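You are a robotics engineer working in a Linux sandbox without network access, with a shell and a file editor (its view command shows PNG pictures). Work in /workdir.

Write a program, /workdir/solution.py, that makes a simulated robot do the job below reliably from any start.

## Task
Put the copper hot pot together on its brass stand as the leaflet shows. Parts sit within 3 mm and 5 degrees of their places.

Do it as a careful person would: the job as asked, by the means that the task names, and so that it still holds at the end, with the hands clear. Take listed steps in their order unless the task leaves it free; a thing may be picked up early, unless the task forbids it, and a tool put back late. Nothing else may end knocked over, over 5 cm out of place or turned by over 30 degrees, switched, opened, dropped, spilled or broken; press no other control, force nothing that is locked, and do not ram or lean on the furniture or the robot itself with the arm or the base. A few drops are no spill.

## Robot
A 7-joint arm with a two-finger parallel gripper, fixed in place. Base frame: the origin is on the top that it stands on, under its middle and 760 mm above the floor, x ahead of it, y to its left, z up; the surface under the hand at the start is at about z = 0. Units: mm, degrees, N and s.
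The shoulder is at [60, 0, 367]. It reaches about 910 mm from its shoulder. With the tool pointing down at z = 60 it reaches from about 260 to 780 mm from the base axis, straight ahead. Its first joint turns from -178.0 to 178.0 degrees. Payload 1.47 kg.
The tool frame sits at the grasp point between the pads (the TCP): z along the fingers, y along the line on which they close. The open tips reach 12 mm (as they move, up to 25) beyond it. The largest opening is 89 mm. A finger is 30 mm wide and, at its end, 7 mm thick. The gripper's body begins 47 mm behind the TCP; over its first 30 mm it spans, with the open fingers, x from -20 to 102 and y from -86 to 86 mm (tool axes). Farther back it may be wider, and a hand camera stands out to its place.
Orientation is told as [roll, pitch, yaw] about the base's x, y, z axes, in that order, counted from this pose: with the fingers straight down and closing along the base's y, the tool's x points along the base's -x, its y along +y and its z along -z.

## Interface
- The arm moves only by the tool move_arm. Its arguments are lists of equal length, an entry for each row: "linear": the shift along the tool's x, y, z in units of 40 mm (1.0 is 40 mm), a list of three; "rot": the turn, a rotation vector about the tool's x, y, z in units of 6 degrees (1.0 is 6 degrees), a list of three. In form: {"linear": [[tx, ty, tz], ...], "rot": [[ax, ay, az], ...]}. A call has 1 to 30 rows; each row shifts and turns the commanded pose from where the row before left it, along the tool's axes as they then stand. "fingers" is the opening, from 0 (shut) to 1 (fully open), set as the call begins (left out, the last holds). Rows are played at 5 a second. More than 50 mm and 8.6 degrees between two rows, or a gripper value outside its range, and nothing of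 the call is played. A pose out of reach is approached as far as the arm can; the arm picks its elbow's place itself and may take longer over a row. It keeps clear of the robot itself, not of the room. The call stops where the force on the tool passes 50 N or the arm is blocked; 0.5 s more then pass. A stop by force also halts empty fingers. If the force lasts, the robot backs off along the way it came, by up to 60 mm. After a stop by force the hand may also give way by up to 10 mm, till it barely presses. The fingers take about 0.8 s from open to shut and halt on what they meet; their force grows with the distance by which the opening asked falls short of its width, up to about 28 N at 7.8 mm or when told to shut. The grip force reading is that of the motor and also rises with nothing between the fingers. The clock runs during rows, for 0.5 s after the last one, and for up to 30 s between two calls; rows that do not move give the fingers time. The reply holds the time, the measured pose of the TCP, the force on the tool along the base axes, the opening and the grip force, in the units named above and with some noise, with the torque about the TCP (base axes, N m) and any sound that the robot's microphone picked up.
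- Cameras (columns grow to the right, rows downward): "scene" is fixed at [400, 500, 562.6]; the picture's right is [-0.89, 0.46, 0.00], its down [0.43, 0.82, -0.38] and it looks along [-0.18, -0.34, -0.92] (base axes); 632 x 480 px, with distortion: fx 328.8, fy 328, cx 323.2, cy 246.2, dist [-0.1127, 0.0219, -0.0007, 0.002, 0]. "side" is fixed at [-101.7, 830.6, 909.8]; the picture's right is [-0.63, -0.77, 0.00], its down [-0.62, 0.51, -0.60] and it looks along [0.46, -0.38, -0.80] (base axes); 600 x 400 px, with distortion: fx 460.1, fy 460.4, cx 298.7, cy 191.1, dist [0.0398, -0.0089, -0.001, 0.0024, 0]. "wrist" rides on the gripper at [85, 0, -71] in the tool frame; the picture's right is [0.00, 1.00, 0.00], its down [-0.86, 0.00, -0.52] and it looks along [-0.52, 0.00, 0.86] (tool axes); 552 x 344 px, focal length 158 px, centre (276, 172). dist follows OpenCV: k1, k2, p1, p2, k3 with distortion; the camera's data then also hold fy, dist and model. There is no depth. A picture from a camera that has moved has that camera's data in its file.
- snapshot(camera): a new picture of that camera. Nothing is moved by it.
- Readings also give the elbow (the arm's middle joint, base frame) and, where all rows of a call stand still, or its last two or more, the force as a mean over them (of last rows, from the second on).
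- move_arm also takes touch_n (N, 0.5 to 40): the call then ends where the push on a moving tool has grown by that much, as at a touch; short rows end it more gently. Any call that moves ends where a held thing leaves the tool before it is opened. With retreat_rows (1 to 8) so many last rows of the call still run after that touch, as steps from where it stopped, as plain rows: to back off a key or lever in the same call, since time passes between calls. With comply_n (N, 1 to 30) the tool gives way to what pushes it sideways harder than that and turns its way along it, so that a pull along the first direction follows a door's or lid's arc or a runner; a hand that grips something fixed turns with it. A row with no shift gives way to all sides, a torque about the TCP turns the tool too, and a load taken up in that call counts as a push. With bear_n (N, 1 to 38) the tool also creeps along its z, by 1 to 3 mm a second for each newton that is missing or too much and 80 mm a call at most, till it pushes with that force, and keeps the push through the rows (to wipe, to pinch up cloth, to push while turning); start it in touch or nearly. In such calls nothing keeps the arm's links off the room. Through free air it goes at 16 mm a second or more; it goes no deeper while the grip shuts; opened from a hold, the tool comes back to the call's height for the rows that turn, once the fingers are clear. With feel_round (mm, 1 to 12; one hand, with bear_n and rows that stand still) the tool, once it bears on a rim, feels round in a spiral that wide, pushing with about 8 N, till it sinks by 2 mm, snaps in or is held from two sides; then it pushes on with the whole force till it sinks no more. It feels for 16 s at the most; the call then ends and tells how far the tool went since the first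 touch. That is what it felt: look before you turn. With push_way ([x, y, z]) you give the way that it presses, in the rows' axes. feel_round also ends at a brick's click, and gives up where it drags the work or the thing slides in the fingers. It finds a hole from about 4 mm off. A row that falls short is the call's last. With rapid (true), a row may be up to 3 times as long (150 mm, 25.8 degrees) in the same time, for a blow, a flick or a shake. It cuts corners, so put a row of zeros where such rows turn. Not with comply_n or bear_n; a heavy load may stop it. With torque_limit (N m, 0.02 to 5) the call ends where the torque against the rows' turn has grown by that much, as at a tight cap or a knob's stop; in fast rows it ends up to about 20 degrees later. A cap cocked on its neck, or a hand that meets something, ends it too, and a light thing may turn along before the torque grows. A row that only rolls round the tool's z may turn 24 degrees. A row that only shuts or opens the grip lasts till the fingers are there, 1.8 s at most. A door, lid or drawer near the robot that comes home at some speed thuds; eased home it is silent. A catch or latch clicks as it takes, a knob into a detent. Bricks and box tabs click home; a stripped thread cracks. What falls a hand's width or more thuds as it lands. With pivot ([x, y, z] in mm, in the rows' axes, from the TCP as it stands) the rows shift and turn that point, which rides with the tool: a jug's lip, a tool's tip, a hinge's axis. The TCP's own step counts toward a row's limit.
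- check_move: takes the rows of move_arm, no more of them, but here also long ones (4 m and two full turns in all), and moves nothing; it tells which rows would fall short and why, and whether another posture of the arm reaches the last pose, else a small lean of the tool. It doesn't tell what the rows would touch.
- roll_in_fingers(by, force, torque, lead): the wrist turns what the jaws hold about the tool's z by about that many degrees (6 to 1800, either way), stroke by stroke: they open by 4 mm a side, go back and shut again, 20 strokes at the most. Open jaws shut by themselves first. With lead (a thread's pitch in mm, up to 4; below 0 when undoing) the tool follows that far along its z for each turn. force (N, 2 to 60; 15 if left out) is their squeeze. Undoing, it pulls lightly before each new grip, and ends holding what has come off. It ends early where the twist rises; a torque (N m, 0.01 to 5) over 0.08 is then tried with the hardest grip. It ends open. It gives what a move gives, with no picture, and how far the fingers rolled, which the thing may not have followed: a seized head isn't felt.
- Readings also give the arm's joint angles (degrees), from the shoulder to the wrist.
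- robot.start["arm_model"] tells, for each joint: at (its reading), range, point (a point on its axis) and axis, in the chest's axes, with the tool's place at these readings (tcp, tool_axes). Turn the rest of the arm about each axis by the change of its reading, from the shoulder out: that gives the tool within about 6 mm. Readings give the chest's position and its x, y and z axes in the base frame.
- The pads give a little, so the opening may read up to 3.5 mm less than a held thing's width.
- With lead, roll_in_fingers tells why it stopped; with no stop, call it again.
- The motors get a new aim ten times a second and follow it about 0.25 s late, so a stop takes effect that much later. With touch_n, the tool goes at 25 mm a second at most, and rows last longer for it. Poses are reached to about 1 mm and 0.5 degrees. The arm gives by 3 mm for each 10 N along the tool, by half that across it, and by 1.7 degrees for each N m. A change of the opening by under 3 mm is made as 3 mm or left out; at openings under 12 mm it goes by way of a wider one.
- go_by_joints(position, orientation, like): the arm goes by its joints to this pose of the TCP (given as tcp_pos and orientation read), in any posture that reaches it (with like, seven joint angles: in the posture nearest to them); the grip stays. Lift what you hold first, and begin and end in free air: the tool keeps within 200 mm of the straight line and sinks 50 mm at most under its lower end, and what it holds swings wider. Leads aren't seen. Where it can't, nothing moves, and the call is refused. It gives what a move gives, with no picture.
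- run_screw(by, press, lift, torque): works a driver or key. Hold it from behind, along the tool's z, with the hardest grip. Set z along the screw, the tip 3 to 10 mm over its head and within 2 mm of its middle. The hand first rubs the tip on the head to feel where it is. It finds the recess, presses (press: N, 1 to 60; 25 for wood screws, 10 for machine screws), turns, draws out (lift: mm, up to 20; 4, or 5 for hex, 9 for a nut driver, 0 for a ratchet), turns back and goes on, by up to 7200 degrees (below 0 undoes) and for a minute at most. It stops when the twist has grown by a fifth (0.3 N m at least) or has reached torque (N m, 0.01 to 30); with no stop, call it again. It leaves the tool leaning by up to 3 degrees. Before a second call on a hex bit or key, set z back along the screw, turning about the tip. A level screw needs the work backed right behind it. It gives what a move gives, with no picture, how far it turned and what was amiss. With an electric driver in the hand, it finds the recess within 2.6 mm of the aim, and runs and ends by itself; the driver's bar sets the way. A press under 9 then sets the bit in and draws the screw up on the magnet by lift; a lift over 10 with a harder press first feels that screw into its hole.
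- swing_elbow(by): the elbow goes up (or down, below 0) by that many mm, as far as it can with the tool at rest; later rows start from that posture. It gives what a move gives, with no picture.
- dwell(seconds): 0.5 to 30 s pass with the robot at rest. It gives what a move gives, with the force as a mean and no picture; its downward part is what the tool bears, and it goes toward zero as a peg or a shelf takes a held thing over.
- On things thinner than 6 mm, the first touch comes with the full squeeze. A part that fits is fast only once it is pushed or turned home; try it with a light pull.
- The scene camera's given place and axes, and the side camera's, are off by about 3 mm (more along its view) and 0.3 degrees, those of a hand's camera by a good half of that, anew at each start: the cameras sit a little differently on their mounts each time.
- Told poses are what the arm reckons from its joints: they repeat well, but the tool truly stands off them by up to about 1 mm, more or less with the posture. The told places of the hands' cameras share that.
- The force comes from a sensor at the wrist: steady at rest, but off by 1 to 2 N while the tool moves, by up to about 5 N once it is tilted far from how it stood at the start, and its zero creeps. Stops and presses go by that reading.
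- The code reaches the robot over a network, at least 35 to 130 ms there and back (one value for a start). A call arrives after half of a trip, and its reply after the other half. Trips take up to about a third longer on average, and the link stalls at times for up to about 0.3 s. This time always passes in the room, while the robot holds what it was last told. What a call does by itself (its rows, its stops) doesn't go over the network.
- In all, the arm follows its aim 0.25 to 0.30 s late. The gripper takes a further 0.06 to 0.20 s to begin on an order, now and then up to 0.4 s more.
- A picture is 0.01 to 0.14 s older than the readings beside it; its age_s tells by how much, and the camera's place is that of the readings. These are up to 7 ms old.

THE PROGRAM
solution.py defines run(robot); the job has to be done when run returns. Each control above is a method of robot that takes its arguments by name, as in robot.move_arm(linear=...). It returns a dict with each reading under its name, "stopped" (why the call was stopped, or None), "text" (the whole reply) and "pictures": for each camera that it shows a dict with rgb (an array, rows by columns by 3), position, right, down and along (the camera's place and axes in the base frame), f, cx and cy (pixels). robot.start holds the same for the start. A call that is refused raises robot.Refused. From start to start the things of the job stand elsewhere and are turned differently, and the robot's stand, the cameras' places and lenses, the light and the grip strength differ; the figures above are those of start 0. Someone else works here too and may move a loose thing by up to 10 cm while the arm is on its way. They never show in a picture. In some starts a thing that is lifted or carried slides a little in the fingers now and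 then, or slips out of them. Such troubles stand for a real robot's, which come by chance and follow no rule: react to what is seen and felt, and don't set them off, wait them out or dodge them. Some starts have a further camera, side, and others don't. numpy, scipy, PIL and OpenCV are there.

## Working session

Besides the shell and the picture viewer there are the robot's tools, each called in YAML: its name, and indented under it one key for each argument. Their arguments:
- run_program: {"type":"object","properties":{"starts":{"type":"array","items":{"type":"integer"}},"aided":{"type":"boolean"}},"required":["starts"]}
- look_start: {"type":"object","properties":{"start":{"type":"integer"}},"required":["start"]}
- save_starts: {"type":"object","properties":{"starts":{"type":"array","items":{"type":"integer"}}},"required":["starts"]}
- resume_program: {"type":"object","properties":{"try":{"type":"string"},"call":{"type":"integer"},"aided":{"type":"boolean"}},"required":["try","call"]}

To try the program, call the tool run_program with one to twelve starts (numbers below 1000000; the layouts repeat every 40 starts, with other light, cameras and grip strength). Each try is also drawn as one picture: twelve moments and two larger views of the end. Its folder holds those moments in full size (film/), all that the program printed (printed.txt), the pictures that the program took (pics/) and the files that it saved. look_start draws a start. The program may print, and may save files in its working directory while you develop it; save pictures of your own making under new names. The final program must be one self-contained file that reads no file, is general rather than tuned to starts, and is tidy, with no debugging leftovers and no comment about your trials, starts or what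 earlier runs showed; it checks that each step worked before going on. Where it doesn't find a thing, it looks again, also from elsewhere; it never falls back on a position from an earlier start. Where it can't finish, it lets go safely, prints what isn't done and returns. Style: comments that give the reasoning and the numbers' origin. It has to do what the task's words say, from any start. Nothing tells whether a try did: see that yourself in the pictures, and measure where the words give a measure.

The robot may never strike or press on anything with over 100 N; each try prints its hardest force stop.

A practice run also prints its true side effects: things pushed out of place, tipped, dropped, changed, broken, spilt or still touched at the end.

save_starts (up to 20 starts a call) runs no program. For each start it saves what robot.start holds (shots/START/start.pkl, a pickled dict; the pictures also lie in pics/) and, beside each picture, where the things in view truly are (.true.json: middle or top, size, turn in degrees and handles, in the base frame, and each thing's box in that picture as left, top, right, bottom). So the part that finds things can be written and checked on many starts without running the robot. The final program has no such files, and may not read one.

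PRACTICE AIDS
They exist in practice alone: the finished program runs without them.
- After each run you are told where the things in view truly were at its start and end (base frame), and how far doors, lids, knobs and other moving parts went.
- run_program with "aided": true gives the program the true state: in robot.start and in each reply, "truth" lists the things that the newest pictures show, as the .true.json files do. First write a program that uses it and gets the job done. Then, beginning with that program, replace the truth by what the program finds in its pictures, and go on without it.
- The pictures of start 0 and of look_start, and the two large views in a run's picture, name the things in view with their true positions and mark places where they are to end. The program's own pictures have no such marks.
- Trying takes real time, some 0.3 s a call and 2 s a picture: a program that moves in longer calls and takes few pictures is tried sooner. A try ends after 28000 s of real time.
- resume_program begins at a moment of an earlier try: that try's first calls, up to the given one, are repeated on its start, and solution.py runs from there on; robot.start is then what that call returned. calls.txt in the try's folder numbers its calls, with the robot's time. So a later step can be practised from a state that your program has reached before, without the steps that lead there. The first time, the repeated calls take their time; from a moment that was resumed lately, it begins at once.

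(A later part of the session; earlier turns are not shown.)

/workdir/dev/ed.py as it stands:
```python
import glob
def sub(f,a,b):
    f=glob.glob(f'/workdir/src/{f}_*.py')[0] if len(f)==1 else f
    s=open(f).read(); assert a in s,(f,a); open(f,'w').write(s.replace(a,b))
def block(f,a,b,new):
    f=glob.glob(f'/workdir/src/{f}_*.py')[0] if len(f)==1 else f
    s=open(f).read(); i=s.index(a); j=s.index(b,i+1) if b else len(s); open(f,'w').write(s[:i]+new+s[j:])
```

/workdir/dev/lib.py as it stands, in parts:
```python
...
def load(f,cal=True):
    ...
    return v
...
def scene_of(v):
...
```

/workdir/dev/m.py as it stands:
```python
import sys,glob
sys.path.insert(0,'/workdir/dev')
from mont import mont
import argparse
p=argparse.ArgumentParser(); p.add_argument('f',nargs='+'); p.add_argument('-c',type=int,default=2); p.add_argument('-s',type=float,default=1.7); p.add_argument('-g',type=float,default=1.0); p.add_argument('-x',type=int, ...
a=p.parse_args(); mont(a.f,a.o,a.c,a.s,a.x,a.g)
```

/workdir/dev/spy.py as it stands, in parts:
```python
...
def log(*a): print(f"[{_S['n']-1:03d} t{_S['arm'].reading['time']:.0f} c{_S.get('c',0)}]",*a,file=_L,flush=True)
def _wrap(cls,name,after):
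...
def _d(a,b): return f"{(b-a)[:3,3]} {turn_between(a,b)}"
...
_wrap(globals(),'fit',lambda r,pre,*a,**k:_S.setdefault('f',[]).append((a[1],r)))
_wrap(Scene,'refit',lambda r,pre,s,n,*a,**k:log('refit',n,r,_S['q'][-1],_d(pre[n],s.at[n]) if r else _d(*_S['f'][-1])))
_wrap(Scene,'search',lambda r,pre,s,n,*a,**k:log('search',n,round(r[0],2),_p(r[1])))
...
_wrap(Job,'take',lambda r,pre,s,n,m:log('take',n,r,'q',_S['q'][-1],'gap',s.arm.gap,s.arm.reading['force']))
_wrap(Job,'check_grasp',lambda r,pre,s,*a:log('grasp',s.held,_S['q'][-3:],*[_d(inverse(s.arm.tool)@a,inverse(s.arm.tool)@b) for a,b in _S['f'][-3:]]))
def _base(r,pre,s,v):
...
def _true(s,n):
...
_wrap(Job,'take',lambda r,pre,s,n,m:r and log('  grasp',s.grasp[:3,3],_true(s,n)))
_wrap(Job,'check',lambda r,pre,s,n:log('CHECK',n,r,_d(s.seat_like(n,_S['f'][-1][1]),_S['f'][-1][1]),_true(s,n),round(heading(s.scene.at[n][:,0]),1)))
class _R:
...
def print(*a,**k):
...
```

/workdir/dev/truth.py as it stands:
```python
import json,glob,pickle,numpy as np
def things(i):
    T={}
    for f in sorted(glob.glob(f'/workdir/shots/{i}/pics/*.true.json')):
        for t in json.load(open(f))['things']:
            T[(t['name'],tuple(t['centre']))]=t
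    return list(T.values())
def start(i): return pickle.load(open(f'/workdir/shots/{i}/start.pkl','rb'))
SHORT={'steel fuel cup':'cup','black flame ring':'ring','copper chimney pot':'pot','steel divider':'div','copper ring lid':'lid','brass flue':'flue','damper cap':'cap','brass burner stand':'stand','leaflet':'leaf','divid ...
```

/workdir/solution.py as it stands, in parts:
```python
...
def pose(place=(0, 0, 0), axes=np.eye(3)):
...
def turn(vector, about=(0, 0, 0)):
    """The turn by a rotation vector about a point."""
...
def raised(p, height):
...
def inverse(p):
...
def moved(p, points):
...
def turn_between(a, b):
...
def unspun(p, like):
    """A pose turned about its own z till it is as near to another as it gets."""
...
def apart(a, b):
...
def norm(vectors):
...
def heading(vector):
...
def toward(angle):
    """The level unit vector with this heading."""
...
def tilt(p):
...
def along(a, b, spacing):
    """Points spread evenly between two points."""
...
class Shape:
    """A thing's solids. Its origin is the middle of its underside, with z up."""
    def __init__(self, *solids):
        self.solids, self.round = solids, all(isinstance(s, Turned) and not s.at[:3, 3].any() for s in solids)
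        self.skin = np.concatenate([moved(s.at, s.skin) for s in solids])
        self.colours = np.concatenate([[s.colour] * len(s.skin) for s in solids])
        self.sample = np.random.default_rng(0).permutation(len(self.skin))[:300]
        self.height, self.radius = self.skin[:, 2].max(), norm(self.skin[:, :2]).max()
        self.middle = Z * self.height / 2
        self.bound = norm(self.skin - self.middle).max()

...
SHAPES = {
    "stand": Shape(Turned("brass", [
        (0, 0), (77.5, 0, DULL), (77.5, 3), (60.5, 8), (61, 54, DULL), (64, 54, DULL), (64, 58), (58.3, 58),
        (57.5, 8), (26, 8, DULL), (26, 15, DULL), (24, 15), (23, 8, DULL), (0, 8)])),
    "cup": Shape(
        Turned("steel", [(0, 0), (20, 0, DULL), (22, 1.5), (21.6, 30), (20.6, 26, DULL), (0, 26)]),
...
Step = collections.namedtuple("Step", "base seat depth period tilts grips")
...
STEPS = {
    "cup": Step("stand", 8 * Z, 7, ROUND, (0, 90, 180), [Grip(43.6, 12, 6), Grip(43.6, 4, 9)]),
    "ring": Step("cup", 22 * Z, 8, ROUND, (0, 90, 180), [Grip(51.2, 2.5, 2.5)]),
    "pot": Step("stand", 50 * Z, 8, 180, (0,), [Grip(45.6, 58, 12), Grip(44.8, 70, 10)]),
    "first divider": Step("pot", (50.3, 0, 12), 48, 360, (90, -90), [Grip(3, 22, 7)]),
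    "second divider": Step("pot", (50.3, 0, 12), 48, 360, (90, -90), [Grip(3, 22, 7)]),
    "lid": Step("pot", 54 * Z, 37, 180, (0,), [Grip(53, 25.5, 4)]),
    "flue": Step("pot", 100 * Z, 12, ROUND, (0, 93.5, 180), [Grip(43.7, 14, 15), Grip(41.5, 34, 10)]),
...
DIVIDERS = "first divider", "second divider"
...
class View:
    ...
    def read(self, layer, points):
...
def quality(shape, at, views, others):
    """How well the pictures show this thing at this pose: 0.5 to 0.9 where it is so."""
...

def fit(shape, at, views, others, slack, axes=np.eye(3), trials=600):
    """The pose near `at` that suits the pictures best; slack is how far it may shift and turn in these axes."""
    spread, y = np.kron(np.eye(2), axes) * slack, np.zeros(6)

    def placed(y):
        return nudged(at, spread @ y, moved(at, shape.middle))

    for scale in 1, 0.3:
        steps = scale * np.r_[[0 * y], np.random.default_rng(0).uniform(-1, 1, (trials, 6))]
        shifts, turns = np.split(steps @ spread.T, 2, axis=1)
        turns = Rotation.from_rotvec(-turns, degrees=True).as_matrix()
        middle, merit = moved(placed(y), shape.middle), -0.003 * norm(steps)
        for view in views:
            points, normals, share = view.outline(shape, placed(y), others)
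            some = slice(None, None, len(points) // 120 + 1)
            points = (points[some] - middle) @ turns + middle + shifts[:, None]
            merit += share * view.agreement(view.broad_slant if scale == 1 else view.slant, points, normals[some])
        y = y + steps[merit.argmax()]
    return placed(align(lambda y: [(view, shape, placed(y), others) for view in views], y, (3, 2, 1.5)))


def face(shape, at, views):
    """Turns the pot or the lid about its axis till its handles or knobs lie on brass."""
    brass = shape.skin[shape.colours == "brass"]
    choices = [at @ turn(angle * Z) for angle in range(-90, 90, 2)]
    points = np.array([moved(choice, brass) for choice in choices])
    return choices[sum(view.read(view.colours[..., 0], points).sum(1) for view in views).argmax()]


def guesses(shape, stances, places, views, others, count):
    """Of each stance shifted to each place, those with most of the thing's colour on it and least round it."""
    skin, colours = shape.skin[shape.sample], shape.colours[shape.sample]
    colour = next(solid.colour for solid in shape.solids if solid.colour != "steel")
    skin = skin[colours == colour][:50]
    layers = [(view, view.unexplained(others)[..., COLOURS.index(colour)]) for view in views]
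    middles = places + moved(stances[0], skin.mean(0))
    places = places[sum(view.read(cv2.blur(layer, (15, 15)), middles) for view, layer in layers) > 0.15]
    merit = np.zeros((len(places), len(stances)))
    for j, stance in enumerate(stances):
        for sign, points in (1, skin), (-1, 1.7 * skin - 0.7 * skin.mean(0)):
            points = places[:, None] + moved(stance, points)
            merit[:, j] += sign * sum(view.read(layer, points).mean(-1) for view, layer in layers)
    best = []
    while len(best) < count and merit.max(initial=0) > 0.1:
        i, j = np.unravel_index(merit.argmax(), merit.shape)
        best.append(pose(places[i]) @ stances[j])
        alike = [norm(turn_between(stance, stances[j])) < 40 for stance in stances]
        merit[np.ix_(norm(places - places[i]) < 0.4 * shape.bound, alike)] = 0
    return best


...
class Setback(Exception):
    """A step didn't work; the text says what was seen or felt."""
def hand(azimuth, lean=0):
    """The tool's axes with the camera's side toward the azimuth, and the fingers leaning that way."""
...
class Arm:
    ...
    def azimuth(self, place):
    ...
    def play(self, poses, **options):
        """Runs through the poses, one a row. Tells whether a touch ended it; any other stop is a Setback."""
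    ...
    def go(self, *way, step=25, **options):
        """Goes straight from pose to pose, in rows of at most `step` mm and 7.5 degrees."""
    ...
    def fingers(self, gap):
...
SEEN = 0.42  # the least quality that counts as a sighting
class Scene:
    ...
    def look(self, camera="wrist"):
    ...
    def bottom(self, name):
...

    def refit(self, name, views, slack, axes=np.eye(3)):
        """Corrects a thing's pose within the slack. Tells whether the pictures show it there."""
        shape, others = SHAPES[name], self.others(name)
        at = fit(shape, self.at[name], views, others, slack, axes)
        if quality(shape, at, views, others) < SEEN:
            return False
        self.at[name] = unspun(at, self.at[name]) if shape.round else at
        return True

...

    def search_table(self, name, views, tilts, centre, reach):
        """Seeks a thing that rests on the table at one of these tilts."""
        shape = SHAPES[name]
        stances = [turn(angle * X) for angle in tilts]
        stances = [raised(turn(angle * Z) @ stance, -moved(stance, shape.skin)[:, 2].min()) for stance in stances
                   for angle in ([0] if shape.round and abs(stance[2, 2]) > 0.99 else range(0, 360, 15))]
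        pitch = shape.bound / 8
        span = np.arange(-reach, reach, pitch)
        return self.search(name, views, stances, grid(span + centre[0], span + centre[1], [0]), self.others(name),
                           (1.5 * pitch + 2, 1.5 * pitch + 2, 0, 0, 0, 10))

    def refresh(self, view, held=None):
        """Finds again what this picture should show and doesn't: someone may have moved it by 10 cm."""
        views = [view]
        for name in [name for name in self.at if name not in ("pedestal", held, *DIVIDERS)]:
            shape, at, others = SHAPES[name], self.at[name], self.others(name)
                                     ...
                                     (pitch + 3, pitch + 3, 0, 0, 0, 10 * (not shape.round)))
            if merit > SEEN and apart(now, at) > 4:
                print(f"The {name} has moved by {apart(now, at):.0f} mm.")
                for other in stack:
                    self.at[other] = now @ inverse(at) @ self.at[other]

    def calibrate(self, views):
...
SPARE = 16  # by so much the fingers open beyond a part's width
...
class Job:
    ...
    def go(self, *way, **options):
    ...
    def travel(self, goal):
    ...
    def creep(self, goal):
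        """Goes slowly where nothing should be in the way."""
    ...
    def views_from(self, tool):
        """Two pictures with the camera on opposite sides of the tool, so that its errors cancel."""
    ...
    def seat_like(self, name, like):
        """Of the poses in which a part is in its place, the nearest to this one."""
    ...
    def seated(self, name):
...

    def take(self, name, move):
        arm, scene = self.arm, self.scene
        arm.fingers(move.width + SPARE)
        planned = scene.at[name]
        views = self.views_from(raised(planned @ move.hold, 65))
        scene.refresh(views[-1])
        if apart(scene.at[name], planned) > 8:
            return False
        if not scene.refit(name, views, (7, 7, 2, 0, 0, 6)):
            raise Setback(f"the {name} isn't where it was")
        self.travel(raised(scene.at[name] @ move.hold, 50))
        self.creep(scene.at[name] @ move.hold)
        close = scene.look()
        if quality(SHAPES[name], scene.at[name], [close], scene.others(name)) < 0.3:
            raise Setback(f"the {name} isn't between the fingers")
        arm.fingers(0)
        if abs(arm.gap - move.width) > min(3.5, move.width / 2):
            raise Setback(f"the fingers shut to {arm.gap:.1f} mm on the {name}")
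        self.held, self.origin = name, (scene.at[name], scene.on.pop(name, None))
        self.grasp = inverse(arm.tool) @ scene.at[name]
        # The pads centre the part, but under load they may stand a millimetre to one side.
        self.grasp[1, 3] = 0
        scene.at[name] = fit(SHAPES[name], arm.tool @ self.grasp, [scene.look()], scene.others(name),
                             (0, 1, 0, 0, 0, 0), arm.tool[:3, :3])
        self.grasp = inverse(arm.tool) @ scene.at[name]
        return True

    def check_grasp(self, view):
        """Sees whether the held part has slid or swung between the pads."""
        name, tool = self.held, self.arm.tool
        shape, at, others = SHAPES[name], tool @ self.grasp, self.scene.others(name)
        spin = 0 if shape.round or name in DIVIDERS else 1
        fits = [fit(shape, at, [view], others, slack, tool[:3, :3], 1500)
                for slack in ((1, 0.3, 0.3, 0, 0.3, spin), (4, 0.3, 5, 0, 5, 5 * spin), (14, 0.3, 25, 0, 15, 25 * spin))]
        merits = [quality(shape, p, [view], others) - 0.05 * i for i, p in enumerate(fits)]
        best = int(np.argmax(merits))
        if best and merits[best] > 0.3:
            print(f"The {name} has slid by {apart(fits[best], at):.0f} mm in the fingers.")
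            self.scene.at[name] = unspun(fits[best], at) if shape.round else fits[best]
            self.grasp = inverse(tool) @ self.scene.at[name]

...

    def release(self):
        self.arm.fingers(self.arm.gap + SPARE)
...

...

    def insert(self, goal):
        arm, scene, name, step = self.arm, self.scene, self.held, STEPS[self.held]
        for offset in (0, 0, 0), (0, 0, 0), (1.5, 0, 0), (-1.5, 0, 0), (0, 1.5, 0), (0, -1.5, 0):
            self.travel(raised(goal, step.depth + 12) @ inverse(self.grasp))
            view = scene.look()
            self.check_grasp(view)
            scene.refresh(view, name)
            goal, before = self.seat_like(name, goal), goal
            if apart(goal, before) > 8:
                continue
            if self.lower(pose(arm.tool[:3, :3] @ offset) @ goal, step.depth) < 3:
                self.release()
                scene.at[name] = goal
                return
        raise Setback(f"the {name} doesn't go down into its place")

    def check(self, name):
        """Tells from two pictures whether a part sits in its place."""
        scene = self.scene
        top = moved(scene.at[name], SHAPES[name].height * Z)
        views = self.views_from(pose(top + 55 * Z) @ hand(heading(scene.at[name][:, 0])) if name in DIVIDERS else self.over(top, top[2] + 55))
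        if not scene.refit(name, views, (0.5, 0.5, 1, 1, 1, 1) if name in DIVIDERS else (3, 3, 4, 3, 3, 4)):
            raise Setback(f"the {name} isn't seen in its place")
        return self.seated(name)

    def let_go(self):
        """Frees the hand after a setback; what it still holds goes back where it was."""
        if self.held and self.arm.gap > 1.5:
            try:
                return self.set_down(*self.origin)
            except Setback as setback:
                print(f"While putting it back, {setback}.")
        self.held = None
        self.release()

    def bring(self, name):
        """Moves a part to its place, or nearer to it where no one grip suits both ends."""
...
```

```bash
cd /workdir && python3 - <<'E'
import sys; sys.path.insert(0,'dev')
from ed import *
block('d','def face(','def guesses','''def face(shape, at, views, others):
    """Turns the pot or the lid about its axis to where its handles or knobs are seen; leaves other things."""
    if not shape.fittings:
        return at
    others = others + [(shape.body, at)]
    return max((at @ turn(angle * Z) for angle in range(-90, 90, 3)),
               key=lambda choice: quality(shape.fittings, choice, views, others))


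''')
sub('b','''        self.skin = np.concatenate([moved(s.at''','''        fitted = len(solids) > 1 and not self.round and not solids[0].at[:3, 3].any()
        self.body, self.fittings = (Shape(solids[0]), Shape(*solids[1:])) if fitted else (self, None)
        self.skin = np.concatenate([moved(s.at''')
sub('c','Step("pot", 54 * Z, 37','Step("pot", 54.5 * Z, 37')
sub('c','(50.3, 0, 12), 48,','(50, 0, 12), 110,')
block('f','    def refit(self','    def search_table','''    def move(self, name, to):
        """Gives a thing a new pose; what sits in it goes along."""
        for part in [part for part, base in self.on.items() if base == name]:
            self.move(part, to @ inverse(self.at[name]) @ self.at[part])
        self.at[name] = to

    def refit(self, name, views, *slacks, axes=np.eye(3)):
        """Corrects a thing's pose, and tells whether the pictures show it there.

        A later, wider slack is only used where it suits the pictures clearly better.
        """
        shape, others = SHAPES[name], self.others(name)
        fits = [fit(shape, self.at[name], views, others, slack, axes) for slack in slacks]
        if shape.fittings and len(views) > 1:
            fits = [fit(shape, face(shape, at, views, others), views, others, (0.5, 0.5, 0, 0, 0, 3)) for at in fits]
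        merits = np.array([quality(shape, at, views, others) for at in fits])
        best = (merits - 0.1 * np.arange(len(fits))).argmax()
        if merits[best] > SEEN:
            self.move(name, unspun(fits[best], self.at[name]) if shape.round else fits[best])
        return merits[best] > SEEN

    def search(self, name, views, stances, places, others, slack):
        """The best of these stances at these places, as (quality, pose)."""
        shape, found = SHAPES[name], [(0, None)]
        for at in guesses(shape, stances, places, views, others, 5):
            at = face(shape, fit(shape, at, views, others, slack), views, others)
            at = fit(shape, at, views, others, slack)
            found.append((quality(shape, at, views, others), at))
            if found[-1][0] > 0.65:  # no false match comes near that
                break
        return max(found, key=lambda entry: entry[0])

''')
sub('d','trials=600','trials=1200')
sub('f','''            if merit > SEEN and apart(now, at) > 4:
                print(f"The {name} has moved by {apart(now, at):.0f} mm.")
                for other in stack:
                    self.at[other] = now @ inverse(at) @ self.at[other]
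''','''            if merit > SEEN and apart(now, at) > 12:
                print(f"The {name} has moved by {apart(now, at):.0f} mm.")
                self.move(self.bottom(name), now @ inverse(at) @ self.at[self.bottom(name)])
''')
block('h','    def take(self','    def release','''    def take(self, name, move):
        """Grips a part. Tells False, and leaves it, if it has moved since the grip was chosen."""
        arm, scene, shape, planned = self.arm, self.scene, SHAPES[name], self.scene.at[name]
        arm.fingers(move.width + SPARE)
        views = self.views_from(raised(planned @ move.hold, 65))
        scene.refresh(views[-1])
        if apart(scene.at[name], planned) > 8:
            return False
        if name in scene.on:  # the rack's edges are plainer than a divider's, which can only shift along its slot
            seen = (scene.refit("rack", views, (12, 12, 1, 0, 0, 8))
                    and scene.refit(name, views, (2, 0.3, 0.3, 0, 0, 0.3), (4, 2, 6, 5, 10, 3), axes=planned[:3, :3]))
        else:
            seen = scene.refit(name, views, (12, 12, 2, 0, 0, 8), (12, 12, 6, 12, 12, 12))
        if not seen:
            raise Setback(f"the {name} isn't where it was")
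        if apart(scene.at[name], planned) > 8 or norm(turn_between(scene.at[name], planned)) > 8:
            return False
        self.travel(raised(scene.at[name] @ move.hold, 50))
        for height in 8, 0:  # the last short move corrects the longer one's error
            self.creep(raised(scene.at[name] @ move.hold, height))
        if quality(shape, scene.at[name], [scene.look()], scene.others(name)) < 0.3:
            raise Setback(f"the {name} isn't between the fingers")
        arm.fingers(0)
        if abs(arm.gap - move.width) > min(3.5, move.width / 2):
            raise Setback(f"the fingers shut to {arm.gap:.1f} mm on the {name}")
        self.held, self.origin = name, (scene.at[name], scene.on.pop(name, None))
        # The pads centre the part, but under load they stand up to a millimetre to one side.
        self.grasp = inverse(arm.tool) @ scene.at[name]
        self.grasp[1, 3] = 0
        scene.at[name] = fit(shape, arm.tool @ self.grasp, [scene.look()], scene.others(name),
                             (0, 1, 0, 0, 0, 0), arm.tool[:3, :3])
        self.grasp = inverse(arm.tool) @ scene.at[name]
        return True

    def see_grasp(self, view):
        """Sees whether the held part has slid or swung between the pads."""
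        name, tool, before = self.held, self.arm.tool, self.scene.at[self.held]
        spin = not SHAPES[name].round
        self.scene.refit(name, [view], (0, 0, 0, 0, 0, 2 * spin), (5, 0.3, 10, 0, 0, 8 * spin),
                         (15, 0.3, 30, 0, 15, 25 * spin), axes=tool[:3, :3])
        self.grasp = inverse(tool) @ self.scene.at[name]
        if apart(self.scene.at[name], before) > 1:
            print(f"The {name} has slid by {apart(self.scene.at[name], before):.0f} mm in the fingers.")

    def feel_grasp(self, slot):
        """Feels how a divider sits in the fingers, as the camera sees it only edge on.

        Its lower edge is set on the pot's rim, 48 mm over the pot's floor, at two places, which
        tells its height and its slant. Then its inner edge is brought against the chimney.
        """
        self.go(raised(self.arm.tool, 25))
        near, far = (self.lower(slot @ pose(out * X), 60, lift=12) for out in (28, 48))
        slant = np.clip(heading((20, near - far)), -20, 20) * (abs(near - far) > 0.7)
        self.grasp = self.grasp @ pose((48 - near) * Z) @ turn(slant * Y)
        for out in 48, 14:
            self.go(slot @ pose((out, 0, 54)) @ inverse(self.grasp), step=5)
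        if self.go(slot @ pose((-16, 0, 54)) @ inverse(self.grasp), step=0.6, touch_n=3):
            felt = (inverse(slot) @ self.scene.at[self.held])[0, 3]
            self.grasp = self.grasp @ pose((-1.7 - felt) * X)  # there the chimney is 1.7 mm inside the seated edge

    def lower(self, goal, depth, lift=0):
        """Lifts the held part, brings it over the goal and lowers it till it rests; slowly from the given depth.

        Tells how far above the goal it rests.
        """
        tool = goal @ inverse(self.grasp)
        height = self.arm.tool[2, 3] + lift - tool[2, 3]
        above = raised(tool, min(height, depth + 4))
        touch = 9 if self.held == "pot" else 4  # the pot's own 5 N come off the hand first
        if lift:
            self.go(raised(self.arm.tool, lift), step=5)
        if not self.go(raised(tool, height), above, step=4, touch_n=touch):
            self.go(above, raised(tool, -5), step=1.5, touch_n=touch)
        return self.scene.at[self.held][2, 3] - goal[2, 3]

    def nudges(self, height):
        """What to try, in the held part's axes, when it rests too high. The fits leave about 1 mm of play."""
        if self.held not in DIVIDERS:
            return [pose(radius * toward(angle)) for radius, pitch in ((1.2, 60), (2.4, 40)) for angle in range(0, 360, pitch)]
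        if height < 38:  # between the chimney's ribs, and on those of the wall
            return [turn(angle * Z, -24 * X) for angle in (1, -1, 2, -2)]
        return [pose(y * Y) for y in (0.9, -0.9, 1.8, -1.8)] if height < 46 else []

    def feel_in(self, goal, depth, enough):
        """Lowers the held part into its place, trying round about where it catches. Tells whether it is in."""
        height = self.lower(goal, depth)
        nudges = self.nudges(height)
        while height > enough and nudges:
            trial = goal @ nudges.pop(0)
            lift = max(height + 3, 11) - (self.scene.at[self.held] - goal)[2, 3]
            lower = self.lower(trial, depth, lift)
            if lower < max(height - 1.5, enough):
                goal, height, nudges = trial, lower, self.nudges(lower)
        return height <= enough

''')
block('h','    def insert(self','    def let_go','''    def insert(self, goal):
        scene, name, depth = self.scene, self.held, STEPS[self.held].depth
        for _ in range(2):
            self.travel(raised(goal, depth + 12) @ inverse(self.grasp))
            view = scene.look()
            if name not in DIVIDERS:
                self.see_grasp(view)
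            scene.refresh(view, name)
            goal, before = self.seat_like(name, goal), goal
            if apart(goal, before) > 8:
                continue
            if name in DIVIDERS:  # 25 mm above the floor both ends are between their ribs, which lead it home
                done = self.feel_in(goal, depth, 25)
                if not done:
                    self.feel_grasp(goal)
                    done = self.feel_in(goal, depth, 25)
            else:
                done = self.feel_in(goal, depth, 2.5)
            if done:
                self.release()
                scene.at[name] = goal
                return
        raise Setback(f"the {name} doesn't go down into its place")

    def check(self, name):
        """Tells from two pictures whether a part sits in its place."""
        scene, at = self.scene, self.scene.at[name]
        top = moved(at, SHAPES[name].height * Z)
        roll = heading(at[:, 0]) if name in DIVIDERS else self.arm.azimuth(top)  # a divider is seen from its faces
        views = self.views_from(pose(top + 55 * Z) @ hand(roll))
        scene.refit("pot" if "pot" in self.done else "stand", views, (2, 2, 0.5, 0, 0, 2))
        if not scene.refit(name, views, (0.5, 0.5, 0.5, 0, 0, 1) if name in DIVIDERS else (2, 2, 1, 0, 0, 3), (4, 4, 8, 8, 8, 8)):
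            raise Setback(f"the {name} isn't seen in its place")
        return self.seated(name)

''')
s=open('dev/spy.py').read()
s=s.replace("'check_grasp'","'see_grasp'").replace("_wrap(Job,'see_grasp',_base)\n","")
s=s.replace("""_wrap(Job,'see_grasp',lambda r,pre,s,*a:log('grasp',s.held,_S['q'][-3:],*[_d(inverse(s.arm.tool)@a,inverse(s.arm.tool)@b) for a,b in _S['f'][-3:]]))""","""_wrap(Job,'feel_grasp',lambda r,pre,s,*a:log('felt',s.grasp[:3,3],tilt(s.grasp)))""")
s=s.replace("""_wrap(Job,'see_grasp',lambda r,pre,s,v:log('  ',_true(s,s.held)))""","""_wrap(Scene,'refresh',lambda r,pre,s,*a:_S['job'].held and log('HOVER',_S['job'].held,_true(_S['job'],_S['job'].held)))""")
s=s.replace("log('refit',n,r,_S['q'][-1],","log('refit',n,r,_S['q'][1-len(a):],")
s=s.replace("_d(s.seat_like(n,_S['f'][-1][1]),_S['f'][-1][1])","_d(s.seat_like(n,s.scene.at[n]),s.scene.at[n])")
open('dev/spy.py','w').write(s)
E
cat src/*.py dev/spy.py > solution.py; cat > dev/t3.py <<'E'
from lib import *
vs=[load('runs/018_start3/v_0%d'%i) for i in (32,33)]; s,j=scene_of(vs[1]); t=time.time()
print(s.refit('pot',vs,(12,12,2,0,0,8),(12,12,6,12,12,12)),heading(s.at['pot'][:,0]),time.time()-t)
sh=SHAPES['pot']; print([round(quality(sh.fittings,s.at['pot']@turn(a*Z),vs,s.others('pot')+[(sh.body,s.at['pot'])]),2).item() for a in range(-90,90,6)])
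E
python3 dev/t3.py
```

```text
True -50.82141394415141 4.08360743522644
[-0.1, -0.1, -0.06, -0.11, -0.09, -0.12, -0.05, -0.05, -0.02, -0.02, -0.01, 0.0, -0.01, 0.01, 0.03, 0.37, 0.04, 0.0, -0.01, 0.01, -0.0, 0.0, -0.0, -0.0, 0.0, -0.0, -0.01, -0.01, -0.04, -0.05]
```

run_program:
  starts: [3,13,9,24,27,10]
  aided: true

```text
start 3: the program ran to its end; ended at 583 s after 259 calls; force stops 0; side effects: none; picture: runs/019_start3/film.png
truly, at the start (base frame, mm): steel fuel cup middle [674.0, 105.0, 15.0], turned -19.0 degrees; black flame ring middle [627.0, -57.0, 10.0], turned 65.0 degrees; copper chimney pot middle [692.0, -201.0, 56.0], turned 131.0 degrees; steel divider middle [515.0, 232.0, 27.0], turned -29.0 degrees; steel divider middle [492.0, 190.0, 27.0], turned 151.0 degrees; copper ring lid middle [260.0, 167.0, 19.0], turned -45.0 degrees; brass flue middle [404.0, 288.0, 33.0], turned 118.0 degrees; damper cap middle [617.0, 149.0, 15.0], turned -137.0 degrees; brass burner stand middle [530.0, 41.0, 29.0], turned 130.0 degrees; leaflet middle [372.0, -281.0, 133.0], turned 123.0 degrees; divider rack middle [504.0, 211.0, 9.0], turned 151.0 degrees
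truly, at the end (base frame, mm): steel fuel cup middle [530.0, 41.0, 23.0], turned -22.0 degrees; black flame ring middle [529.0, 42.0, 40.0], turned 90.0 degrees; copper chimney pot middle [531.0, 41.0, 106.0], turned 129.0 degrees; steel divider middle [500.0, 79.0, 83.0], turned 130.0 degrees; steel divider middle [563.0, 2.0, 83.0], turned -51.0 degrees; copper ring lid middle [531.0, 40.0, 123.0], turned -51.0 degrees; brass flue middle [532.0, 41.0, 183.0], turned 82.0 degrees; damper cap middle [532.0, 42.0, 223.0], turned -173.0 degrees; brass burner stand middle [530.0, 41.0, 29.0], turned 130.0 degrees; divider rack middle [503.0, 211.0, 9.0], turned 151.0 degrees
The hot pot is put together.

start 13: the program ran to its end; ended at 462 s after 193 calls; force stops 0; side effects: none; picture: runs/019_start13/film.png
truly, at the start (base frame, mm): steel fuel cup middle [623.0, 187.0, 15.0], turned -171.0 degrees; black flame ring middle [676.0, 100.0, 10.0], turned -47.0 degrees; copper chimney pot middle [766.0, -123.0, 56.0], turned 135.0 degrees; steel divider middle [554.0, 237.0, 27.0], turned -50.0 degrees; steel divider middle [517.0, 206.0, 27.0], turned 130.0 degrees; copper ring lid middle [239.0, 140.0, 19.0], turned 105.0 degrees; brass flue middle [477.0, 299.0, 33.0], turned 5.0 degrees; damper cap middle [413.0, 208.0, 15.0], turned 112.0 degrees; brass burner stand middle [530.0, 41.0, 29.0], turned 130.0 degrees; divider rack middle [535.0, 222.0, 9.0], turned 130.0 degrees; leaflet middle [366.0, -320.0, 133.0], turned 125.0 degrees
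truly, at the end (base frame, mm): steel fuel cup middle [531.0, 41.0, 23.0], turned -173.0 degrees; black flame ring middle [531.0, 40.0, 40.0], turned -71.0 degrees; copper chimney pot middle [530.0, 41.0, 106.0], turned 129.0 degrees; steel divider middle [553.0, 236.0, 27.0], turned -50.0 degrees; steel divider middle [561.0, 3.0, 83.0], turned -51.0 degrees; copper ring lid middle [239.0, 140.0, 19.0], turned 105.0 degrees; brass flue middle [477.0, 299.0, 33.0], turned 5.0 degrees; damper cap middle [413.0, 208.0, 15.0], turned 112.0 degrees; brass burner stand middle [530.0, 41.0, 29.0], turned 130.0 degrees; divider rack middle [535.0, 221.0, 9.0], turned 130.0 degrees; leaflet middle [366.0, -320.0, 133.0], turned 125.0 degrees
Setback with the cup: something was in the hand's way.
Setback with the first divider: the hand can't get at the first divider.
Setback with the first divider: the hand can't get at the first divider.
Setback with the first divider: the hand can't get at the first divider.
Setback with the first divider: the hand can't get at the first divider.
Setback with the first divider: the hand can't get at the first divider.
Stopped: the first divider isn't in its place after 8 tries. Not done: first divider, second divider, lid, flue, cap.

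start 9: the program ran to its end; ended at 577 s after 232 calls; force stops 0; side effects: none; picture: runs/019_start9/film.png
truly, at the start (base frame, mm): steel fuel cup middle [589.0, -310.0, 15.0], turned 157.0 degrees; black flame ring middle [561.0, -463.0, 10.0], turned -85.0 degrees; copper chimney pot middle [398.0, -557.0, 56.0], turned 87.0 degrees; steel divider middle [612.0, -165.0, 27.0], turned -90.0 degrees; steel divider middle [564.0, -164.0, 27.0], turned 90.0 degrees; copper ring lid middle [403.0, -13.0, 19.0], turned 99.0 degrees; brass flue middle [350.0, -163.0, 33.0], turned 47.0 degrees; damper cap middle [635.0, -3.0, 15.0], turned 14.0 degrees; leaflet middle [109.0, -456.0, 133.0], turned 101.0 degrees; brass burner stand middle [454.0, -296.0, 29.0], turned 85.0 degrees
truly, at the end (base frame, mm): steel fuel cup middle [455.0, -296.0, 23.0], turned 152.0 degrees; black flame ring middle [455.0, -296.0, 40.0], turned -90.0 degrees; copper chimney pot middle [455.0, -296.0, 106.0], turned 84.0 degrees; steel divider middle [461.0, -246.0, 83.0], turned 84.0 degrees; steel divider middle [450.0, -346.0, 83.0], turned -96.0 degrees; copper ring lid middle [456.0, -296.0, 123.0], turned 84.0 degrees; brass flue middle [414.0, -146.0, 33.0], turned 25.0 degrees; damper cap middle [635.0, -3.0, 15.0], turned 14.0 degrees; brass burner stand middle [454.0, -296.0, 29.0], turned 85.0 degrees; divider rack middle [588.0, -164.0, 9.0], turned 89.0 degrees; leaflet middle [109.0, -456.0, 133.0], turned 101.0 degrees
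The pot has slid by 7 mm in the fingers.
Setback with the second divider: the hand can't get at the second divider.
Setback with the second divider: the hand can't get at the second divider.
The flue has moved by 68 mm.
Setback with the flue: the held thing left the tool.
Setback with the flue: the hand can't get at the flue.
Setback with the flue: the hand can't get at the flue.
Setback with the flue: the hand can't get at the flue.
Setback with the flue: the hand can't get at the flue.
Setback with the flue: the hand can't get at the flue.
Setback with the flue: the hand can't get at the flue.
Stopped: the flue isn't in its place after 8 tries. Not done: flue, cap.

start 24: the program ran to its end; ended at 499 s after 205 calls; force stops 0; side effects: none; picture: runs/019_start24/film.png
truly, at the start (base frame, mm): steel fuel cup middle [590.0, -294.0, 15.0], turned -129.0 degrees; black flame ring middle [284.0, -255.0, 10.0], turned -14.0 degrees; copper chimney pot middle [417.0, -481.0, 56.0], turned 20.0 degrees; steel divider middle [582.0, -69.0, 27.0], turned -83.0 degrees; steel divider middle [534.0, -75.0, 27.0], turned 97.0 degrees; copper ring lid middle [324.0, -32.0, 19.0], turned 176.0 degrees; brass flue middle [552.0, 127.0, 33.0], turned 9.0 degrees; damper cap middle [591.0, 48.0, 15.0], turned 95.0 degrees; brass burner stand middle [454.0, -246.0, 29.0], turned 85.0 degrees; divider rack middle [558.0, -72.0, 9.0], turned 97.0 degrees
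truly, at the end (base frame, mm): steel fuel cup middle [454.0, -246.0, 23.0], turned -134.0 degrees; black flame ring middle [454.0, -246.0, 40.0], turned -34.0 degrees; copper chimney pot middle [455.0, -246.0, 106.0], turned 86.0 degrees; steel divider middle [582.0, -69.0, 27.0], turned -83.0 degrees; steel divider middle [451.0, -296.0, 83.0], turned -94.0 degrees; copper ring lid middle [324.0, -32.0, 19.0], turned 176.0 degrees; brass flue middle [552.0, 127.0, 33.0], turned 9.0 degrees; damper cap middle [591.0, 48.0, 15.0], turned 95.0 degrees; brass burner stand middle [454.0, -246.0, 29.0], turned 85.0 degrees; divider rack middle [558.0, -72.0, 9.0], turned 97.0 degrees; leaflet middle [76.0, -409.0, 133.0], turned 73.0 degrees
The pot has slid by 8 mm in the fingers.
Setback with the first divider: the hand can't get at the first divider.
Setback with the first divider: the hand can't get at the first divider.
Setback with the first divider: the hand can't get at the first divider.
Setback with the first divider: the hand can't get at the first divider.
Stopped: the first divider isn't in its place after 8 tries. Not done: first divider, second divider, lid, flue, cap.

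start 27: the program ran to its end; ended at 426 s after 173 calls; force stops 0; side effects: none; picture: runs/019_start27/film.png
truly, at the start (base frame, mm): steel fuel cup middle [604.0, 101.0, 15.0], turned 106.0 degrees; black flame ring middle [707.0, -59.0, 10.0], turned -128.0 degrees; copper chimney pot middle [601.0, -176.0, 56.0], turned 141.0 degrees; steel divider middle [520.0, 202.0, 27.0], turned -41.0 degrees; steel divider middle [489.0, 166.0, 27.0], turned 139.0 degrees; copper ring lid middle [271.0, 171.0, 19.0], turned 159.0 degrees; brass flue middle [245.0, 371.0, 33.0], turned -50.0 degrees; damper cap middle [426.0, 263.0, 15.0], turned -174.0 degrees; leaflet middle [328.0, -283.0, 133.0], turned 125.0 degrees; brass burner stand middle [460.0, 41.0, 29.0], turned 130.0 degrees
truly, at the end (base frame, mm): steel fuel cup middle [460.0, 41.0, 23.0], turned 102.0 degrees; black flame ring middle [460.0, 41.0, 40.0], turned -147.0 degrees; copper chimney pot middle [460.0, 41.0, 106.0], turned 128.0 degrees; steel divider middle [491.0, 2.0, 83.0], turned -52.0 degrees; steel divider middle [490.0, 168.0, 27.0], turned 139.0 degrees; copper ring lid middle [271.0, 171.0, 19.0], turned 159.0 degrees; brass flue middle [245.0, 371.0, 33.0], turned -50.0 degrees; damper cap middle [426.0, 263.0, 15.0], turned -174.0 degrees; brass burner stand middle [460.0, 41.0, 29.0], turned 130.0 degrees; divider rack middle [506.0, 186.0, 9.0], turned 139.0 degrees; leaflet middle [328.0, -283.0, 133.0], turned 125.0 degrees
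Setback with the ring: something was in the hand's way.
Setback with the first divider: the hand can't get at the first divider.
Setback with the first divider: the hand can't get at the first divider.
Setback with the first divider: the hand can't get at the first divider.
Setback with the first divider: the first divider isn't between the fingers.
Setback with the first divider: the hand can't get at the first divider.
Setback with the first divider: the hand can't get at the first divider.
Setback with the first divider: the hand can't get at the first divider.
Stopped: the first divider isn't in its place after 8 tries. Not done: first divider, second divider, lid, flue, cap.

start 10: the program ran to its end; ended at 584 s after 248 calls; force stops 0; side effects: none; picture: runs/019_start10/film.png
truly, at the start (base frame, mm): steel fuel cup middle [611.0, -79.0, 15.0], turned 6.0 degrees; black flame ring middle [827.0, -67.0, 10.0], turned 102.0 degrees; copper chimney pot middle [707.0, -208.0, 56.0], turned -37.0 degrees; steel divider middle [595.0, 203.0, 27.0], turned -58.0 degrees; steel divider middle [554.0, 177.0, 27.0], turned 122.0 degrees; copper ring lid middle [319.0, 170.0, 19.0], turned 52.0 degrees; brass flue middle [403.0, 311.0, 33.0], turned 153.0 degrees; damper cap middle [430.0, 426.0, 15.0], turned 177.0 degrees; divider rack middle [574.0, 190.0, 9.0], turned 122.0 degrees
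truly, at the end (base frame, mm): steel fuel cup middle [531.0, 42.0, 23.0], turned 31.0 degrees; black flame ring middle [531.0, 42.0, 40.0], turned 155.0 degrees; copper chimney pot middle [530.0, 41.0, 106.0], turned -51.0 degrees; steel divider middle [497.0, 80.0, 83.0], turned 128.0 degrees; steel divider middle [560.0, 2.0, 83.0], turned -50.0 degrees; copper ring lid middle [530.0, 40.0, 123.0], turned -51.0 degrees; brass flue middle [529.0, 40.0, 183.0], turned 117.0 degrees; damper cap middle [529.0, 41.0, 223.0], turned 146.0 degrees; brass burner stand middle [530.0, 41.0, 29.0], turned 130.0 degrees; divider rack middle [573.0, 189.0, 9.0], turned 121.0 degrees; leaflet middle [384.0, -269.0, 133.0], turned 140.0 degrees
The lid has slid by 6 mm in the fingers.
The flue has moved by 57 mm.
Setback with the cap: the held thing left the tool.
Setback with the cap: the held thing left the tool.
The hot pot is put together.
```

```bash
cd /workdir && for s in 13 24 27; do grep -E "(lower|CHECK|refit) first" runs/019_start$s/log.txt | head -5; done | tr -s ' ' | cut -d' ' -f1,4- | cut -c1-150; grep -E "flue" runs/019_start9/log.txt | tr -s ' ' | cut -d' ' -f1,4- | cut -c1-150 | sed -n '9,19p'; grep -h -E "lower " runs/019*/log.txt | awk '{n=$5; v=($6=="divider")?$7:$6; a[n]=a[n]" "v} END{for(k in a)print k,a[k]}'; python3 dev/sv.py 019_start13 $(ls runs/019_start13 | grep check | sed -n '7,8p' | cut -c3-5) -n "" -s 2 -c 2; python3 dev/m.py /tmp/m.png -s 0.7 >/dev/null
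```

```text
[035 refit first divider True [0.67, 0.69] [-0. -0.1 -0.3] [0. 0. 0.]
[038 lower first divider 0.3 [0.0, 0.1, 0.4] True gap 2.7 off [-0.3 -0.4]
[040 refit first divider True [0.46, 0.6] [ 3.2 -2.6 -3.7] [ 2.1 -0.4 3.9]
[040 CHECK first divider False [ 4.4 -1.9 -3.6] [ 2.1 -0.4 4.2] true-bel [ 0.2 4.9 -4.3] tilt 0 yaw -51 -46.5
[048 refit first divider True [0.6, 0.6] [ 0.7 -1.1 -0.2] [-0. 0. 1.7]
[031 refit first divider True [0.66, 0.63] [-0.1 -0.1 -0.1] [ 0. 0. -0.]
[034 lower first divider 16.8 [-0.7, -3.1, -0.4] True gap 2.7 off [0.9 1.2]
[036 refit first divider True [0.44, 0.59] [-0.3 -4.1 -3.2] [-0.4 -3.6 -0.7]
[036 CHECK first divider False [ 0.4 -4.9 -3.4] [-0.4 -3.6 -0.7] true-bel [ 0. 3.1 -4. ] tilt 0 yaw -95 -95.5
[042 refit first divider True [0.63, 0.63] [-0.3 -1.6 -0.2] [0. 0. 0.5]
[035 refit first divider True [0.69, 0.68] [ 0. -0.1 -0.3] [0. 0. 0.]
[038 lower first divider -0.2 [0.2, 0.1, 0.5] True gap 2.8 off [-0.1 -0.2]
[040 refit first divider True [0.44, 0.65] [ 0.8 -4.7 -5. ] [-1.3 1.4 -5.7]
[040 CHECK first divider False [ 0.9 -5.2 -4.7] [-1.3 1.4 -5.9] true-bel [-1. 3.5 -5. ] tilt 0 yaw -52 -57.6
[048 refit first divider True [0.58, 0.6] [ 2.5 -4.9 -0.1] [0. 0. 1.3]
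[063 SAY Setback with the flue: the held thing left the tool.
[065 search flue 0.74 [ 415. -145.7 66. ] yaw 0.1 tilt 180.0
[065 move flue inf None False
[065 move flue inf None False
[065 SAY Setback with the flue: the hand can't get at the flue.
[067 search flue 0.68 [ 414.7 -146.7 66. ] yaw 0.6 tilt 180.0
[067 move flue inf None False
[067 move flue inf None False
[067 SAY Setback with the flue: the hand can't get at the flue.
[069 search flue 0.67 [ 415.1 -146.6 66. ] yaw 0.6 tilt 180.0
[069 move flue inf None False
first  0.4 0.3 85.2 47.0 46.1 0.1 16.8 87.2 52.1 52.9 0.4 86.6 47.6 47.1 0.6 -0.2 29.4 29.0 30.1 30.1 28.5 47.9 48.0 -0.0 6.2
cap  0.0 -0.7
lid  -0.4 0.4 0.3
ring  0.3 0.4 0.2 0.1 -3.0 -0.1
flue  0.6 -0.0
pot  0.8 2.3 -0.3 0.8 0.5 -0.1
second  1.0 2.7 38.6 4.1
cup  2.6 4.0 -0.2 0.0 0.4 0.2 3.5 4.9 4.8 3.9 2.8 2.8 3.9 4.9 5.0 5.0 5.0 2.0 0.3
```

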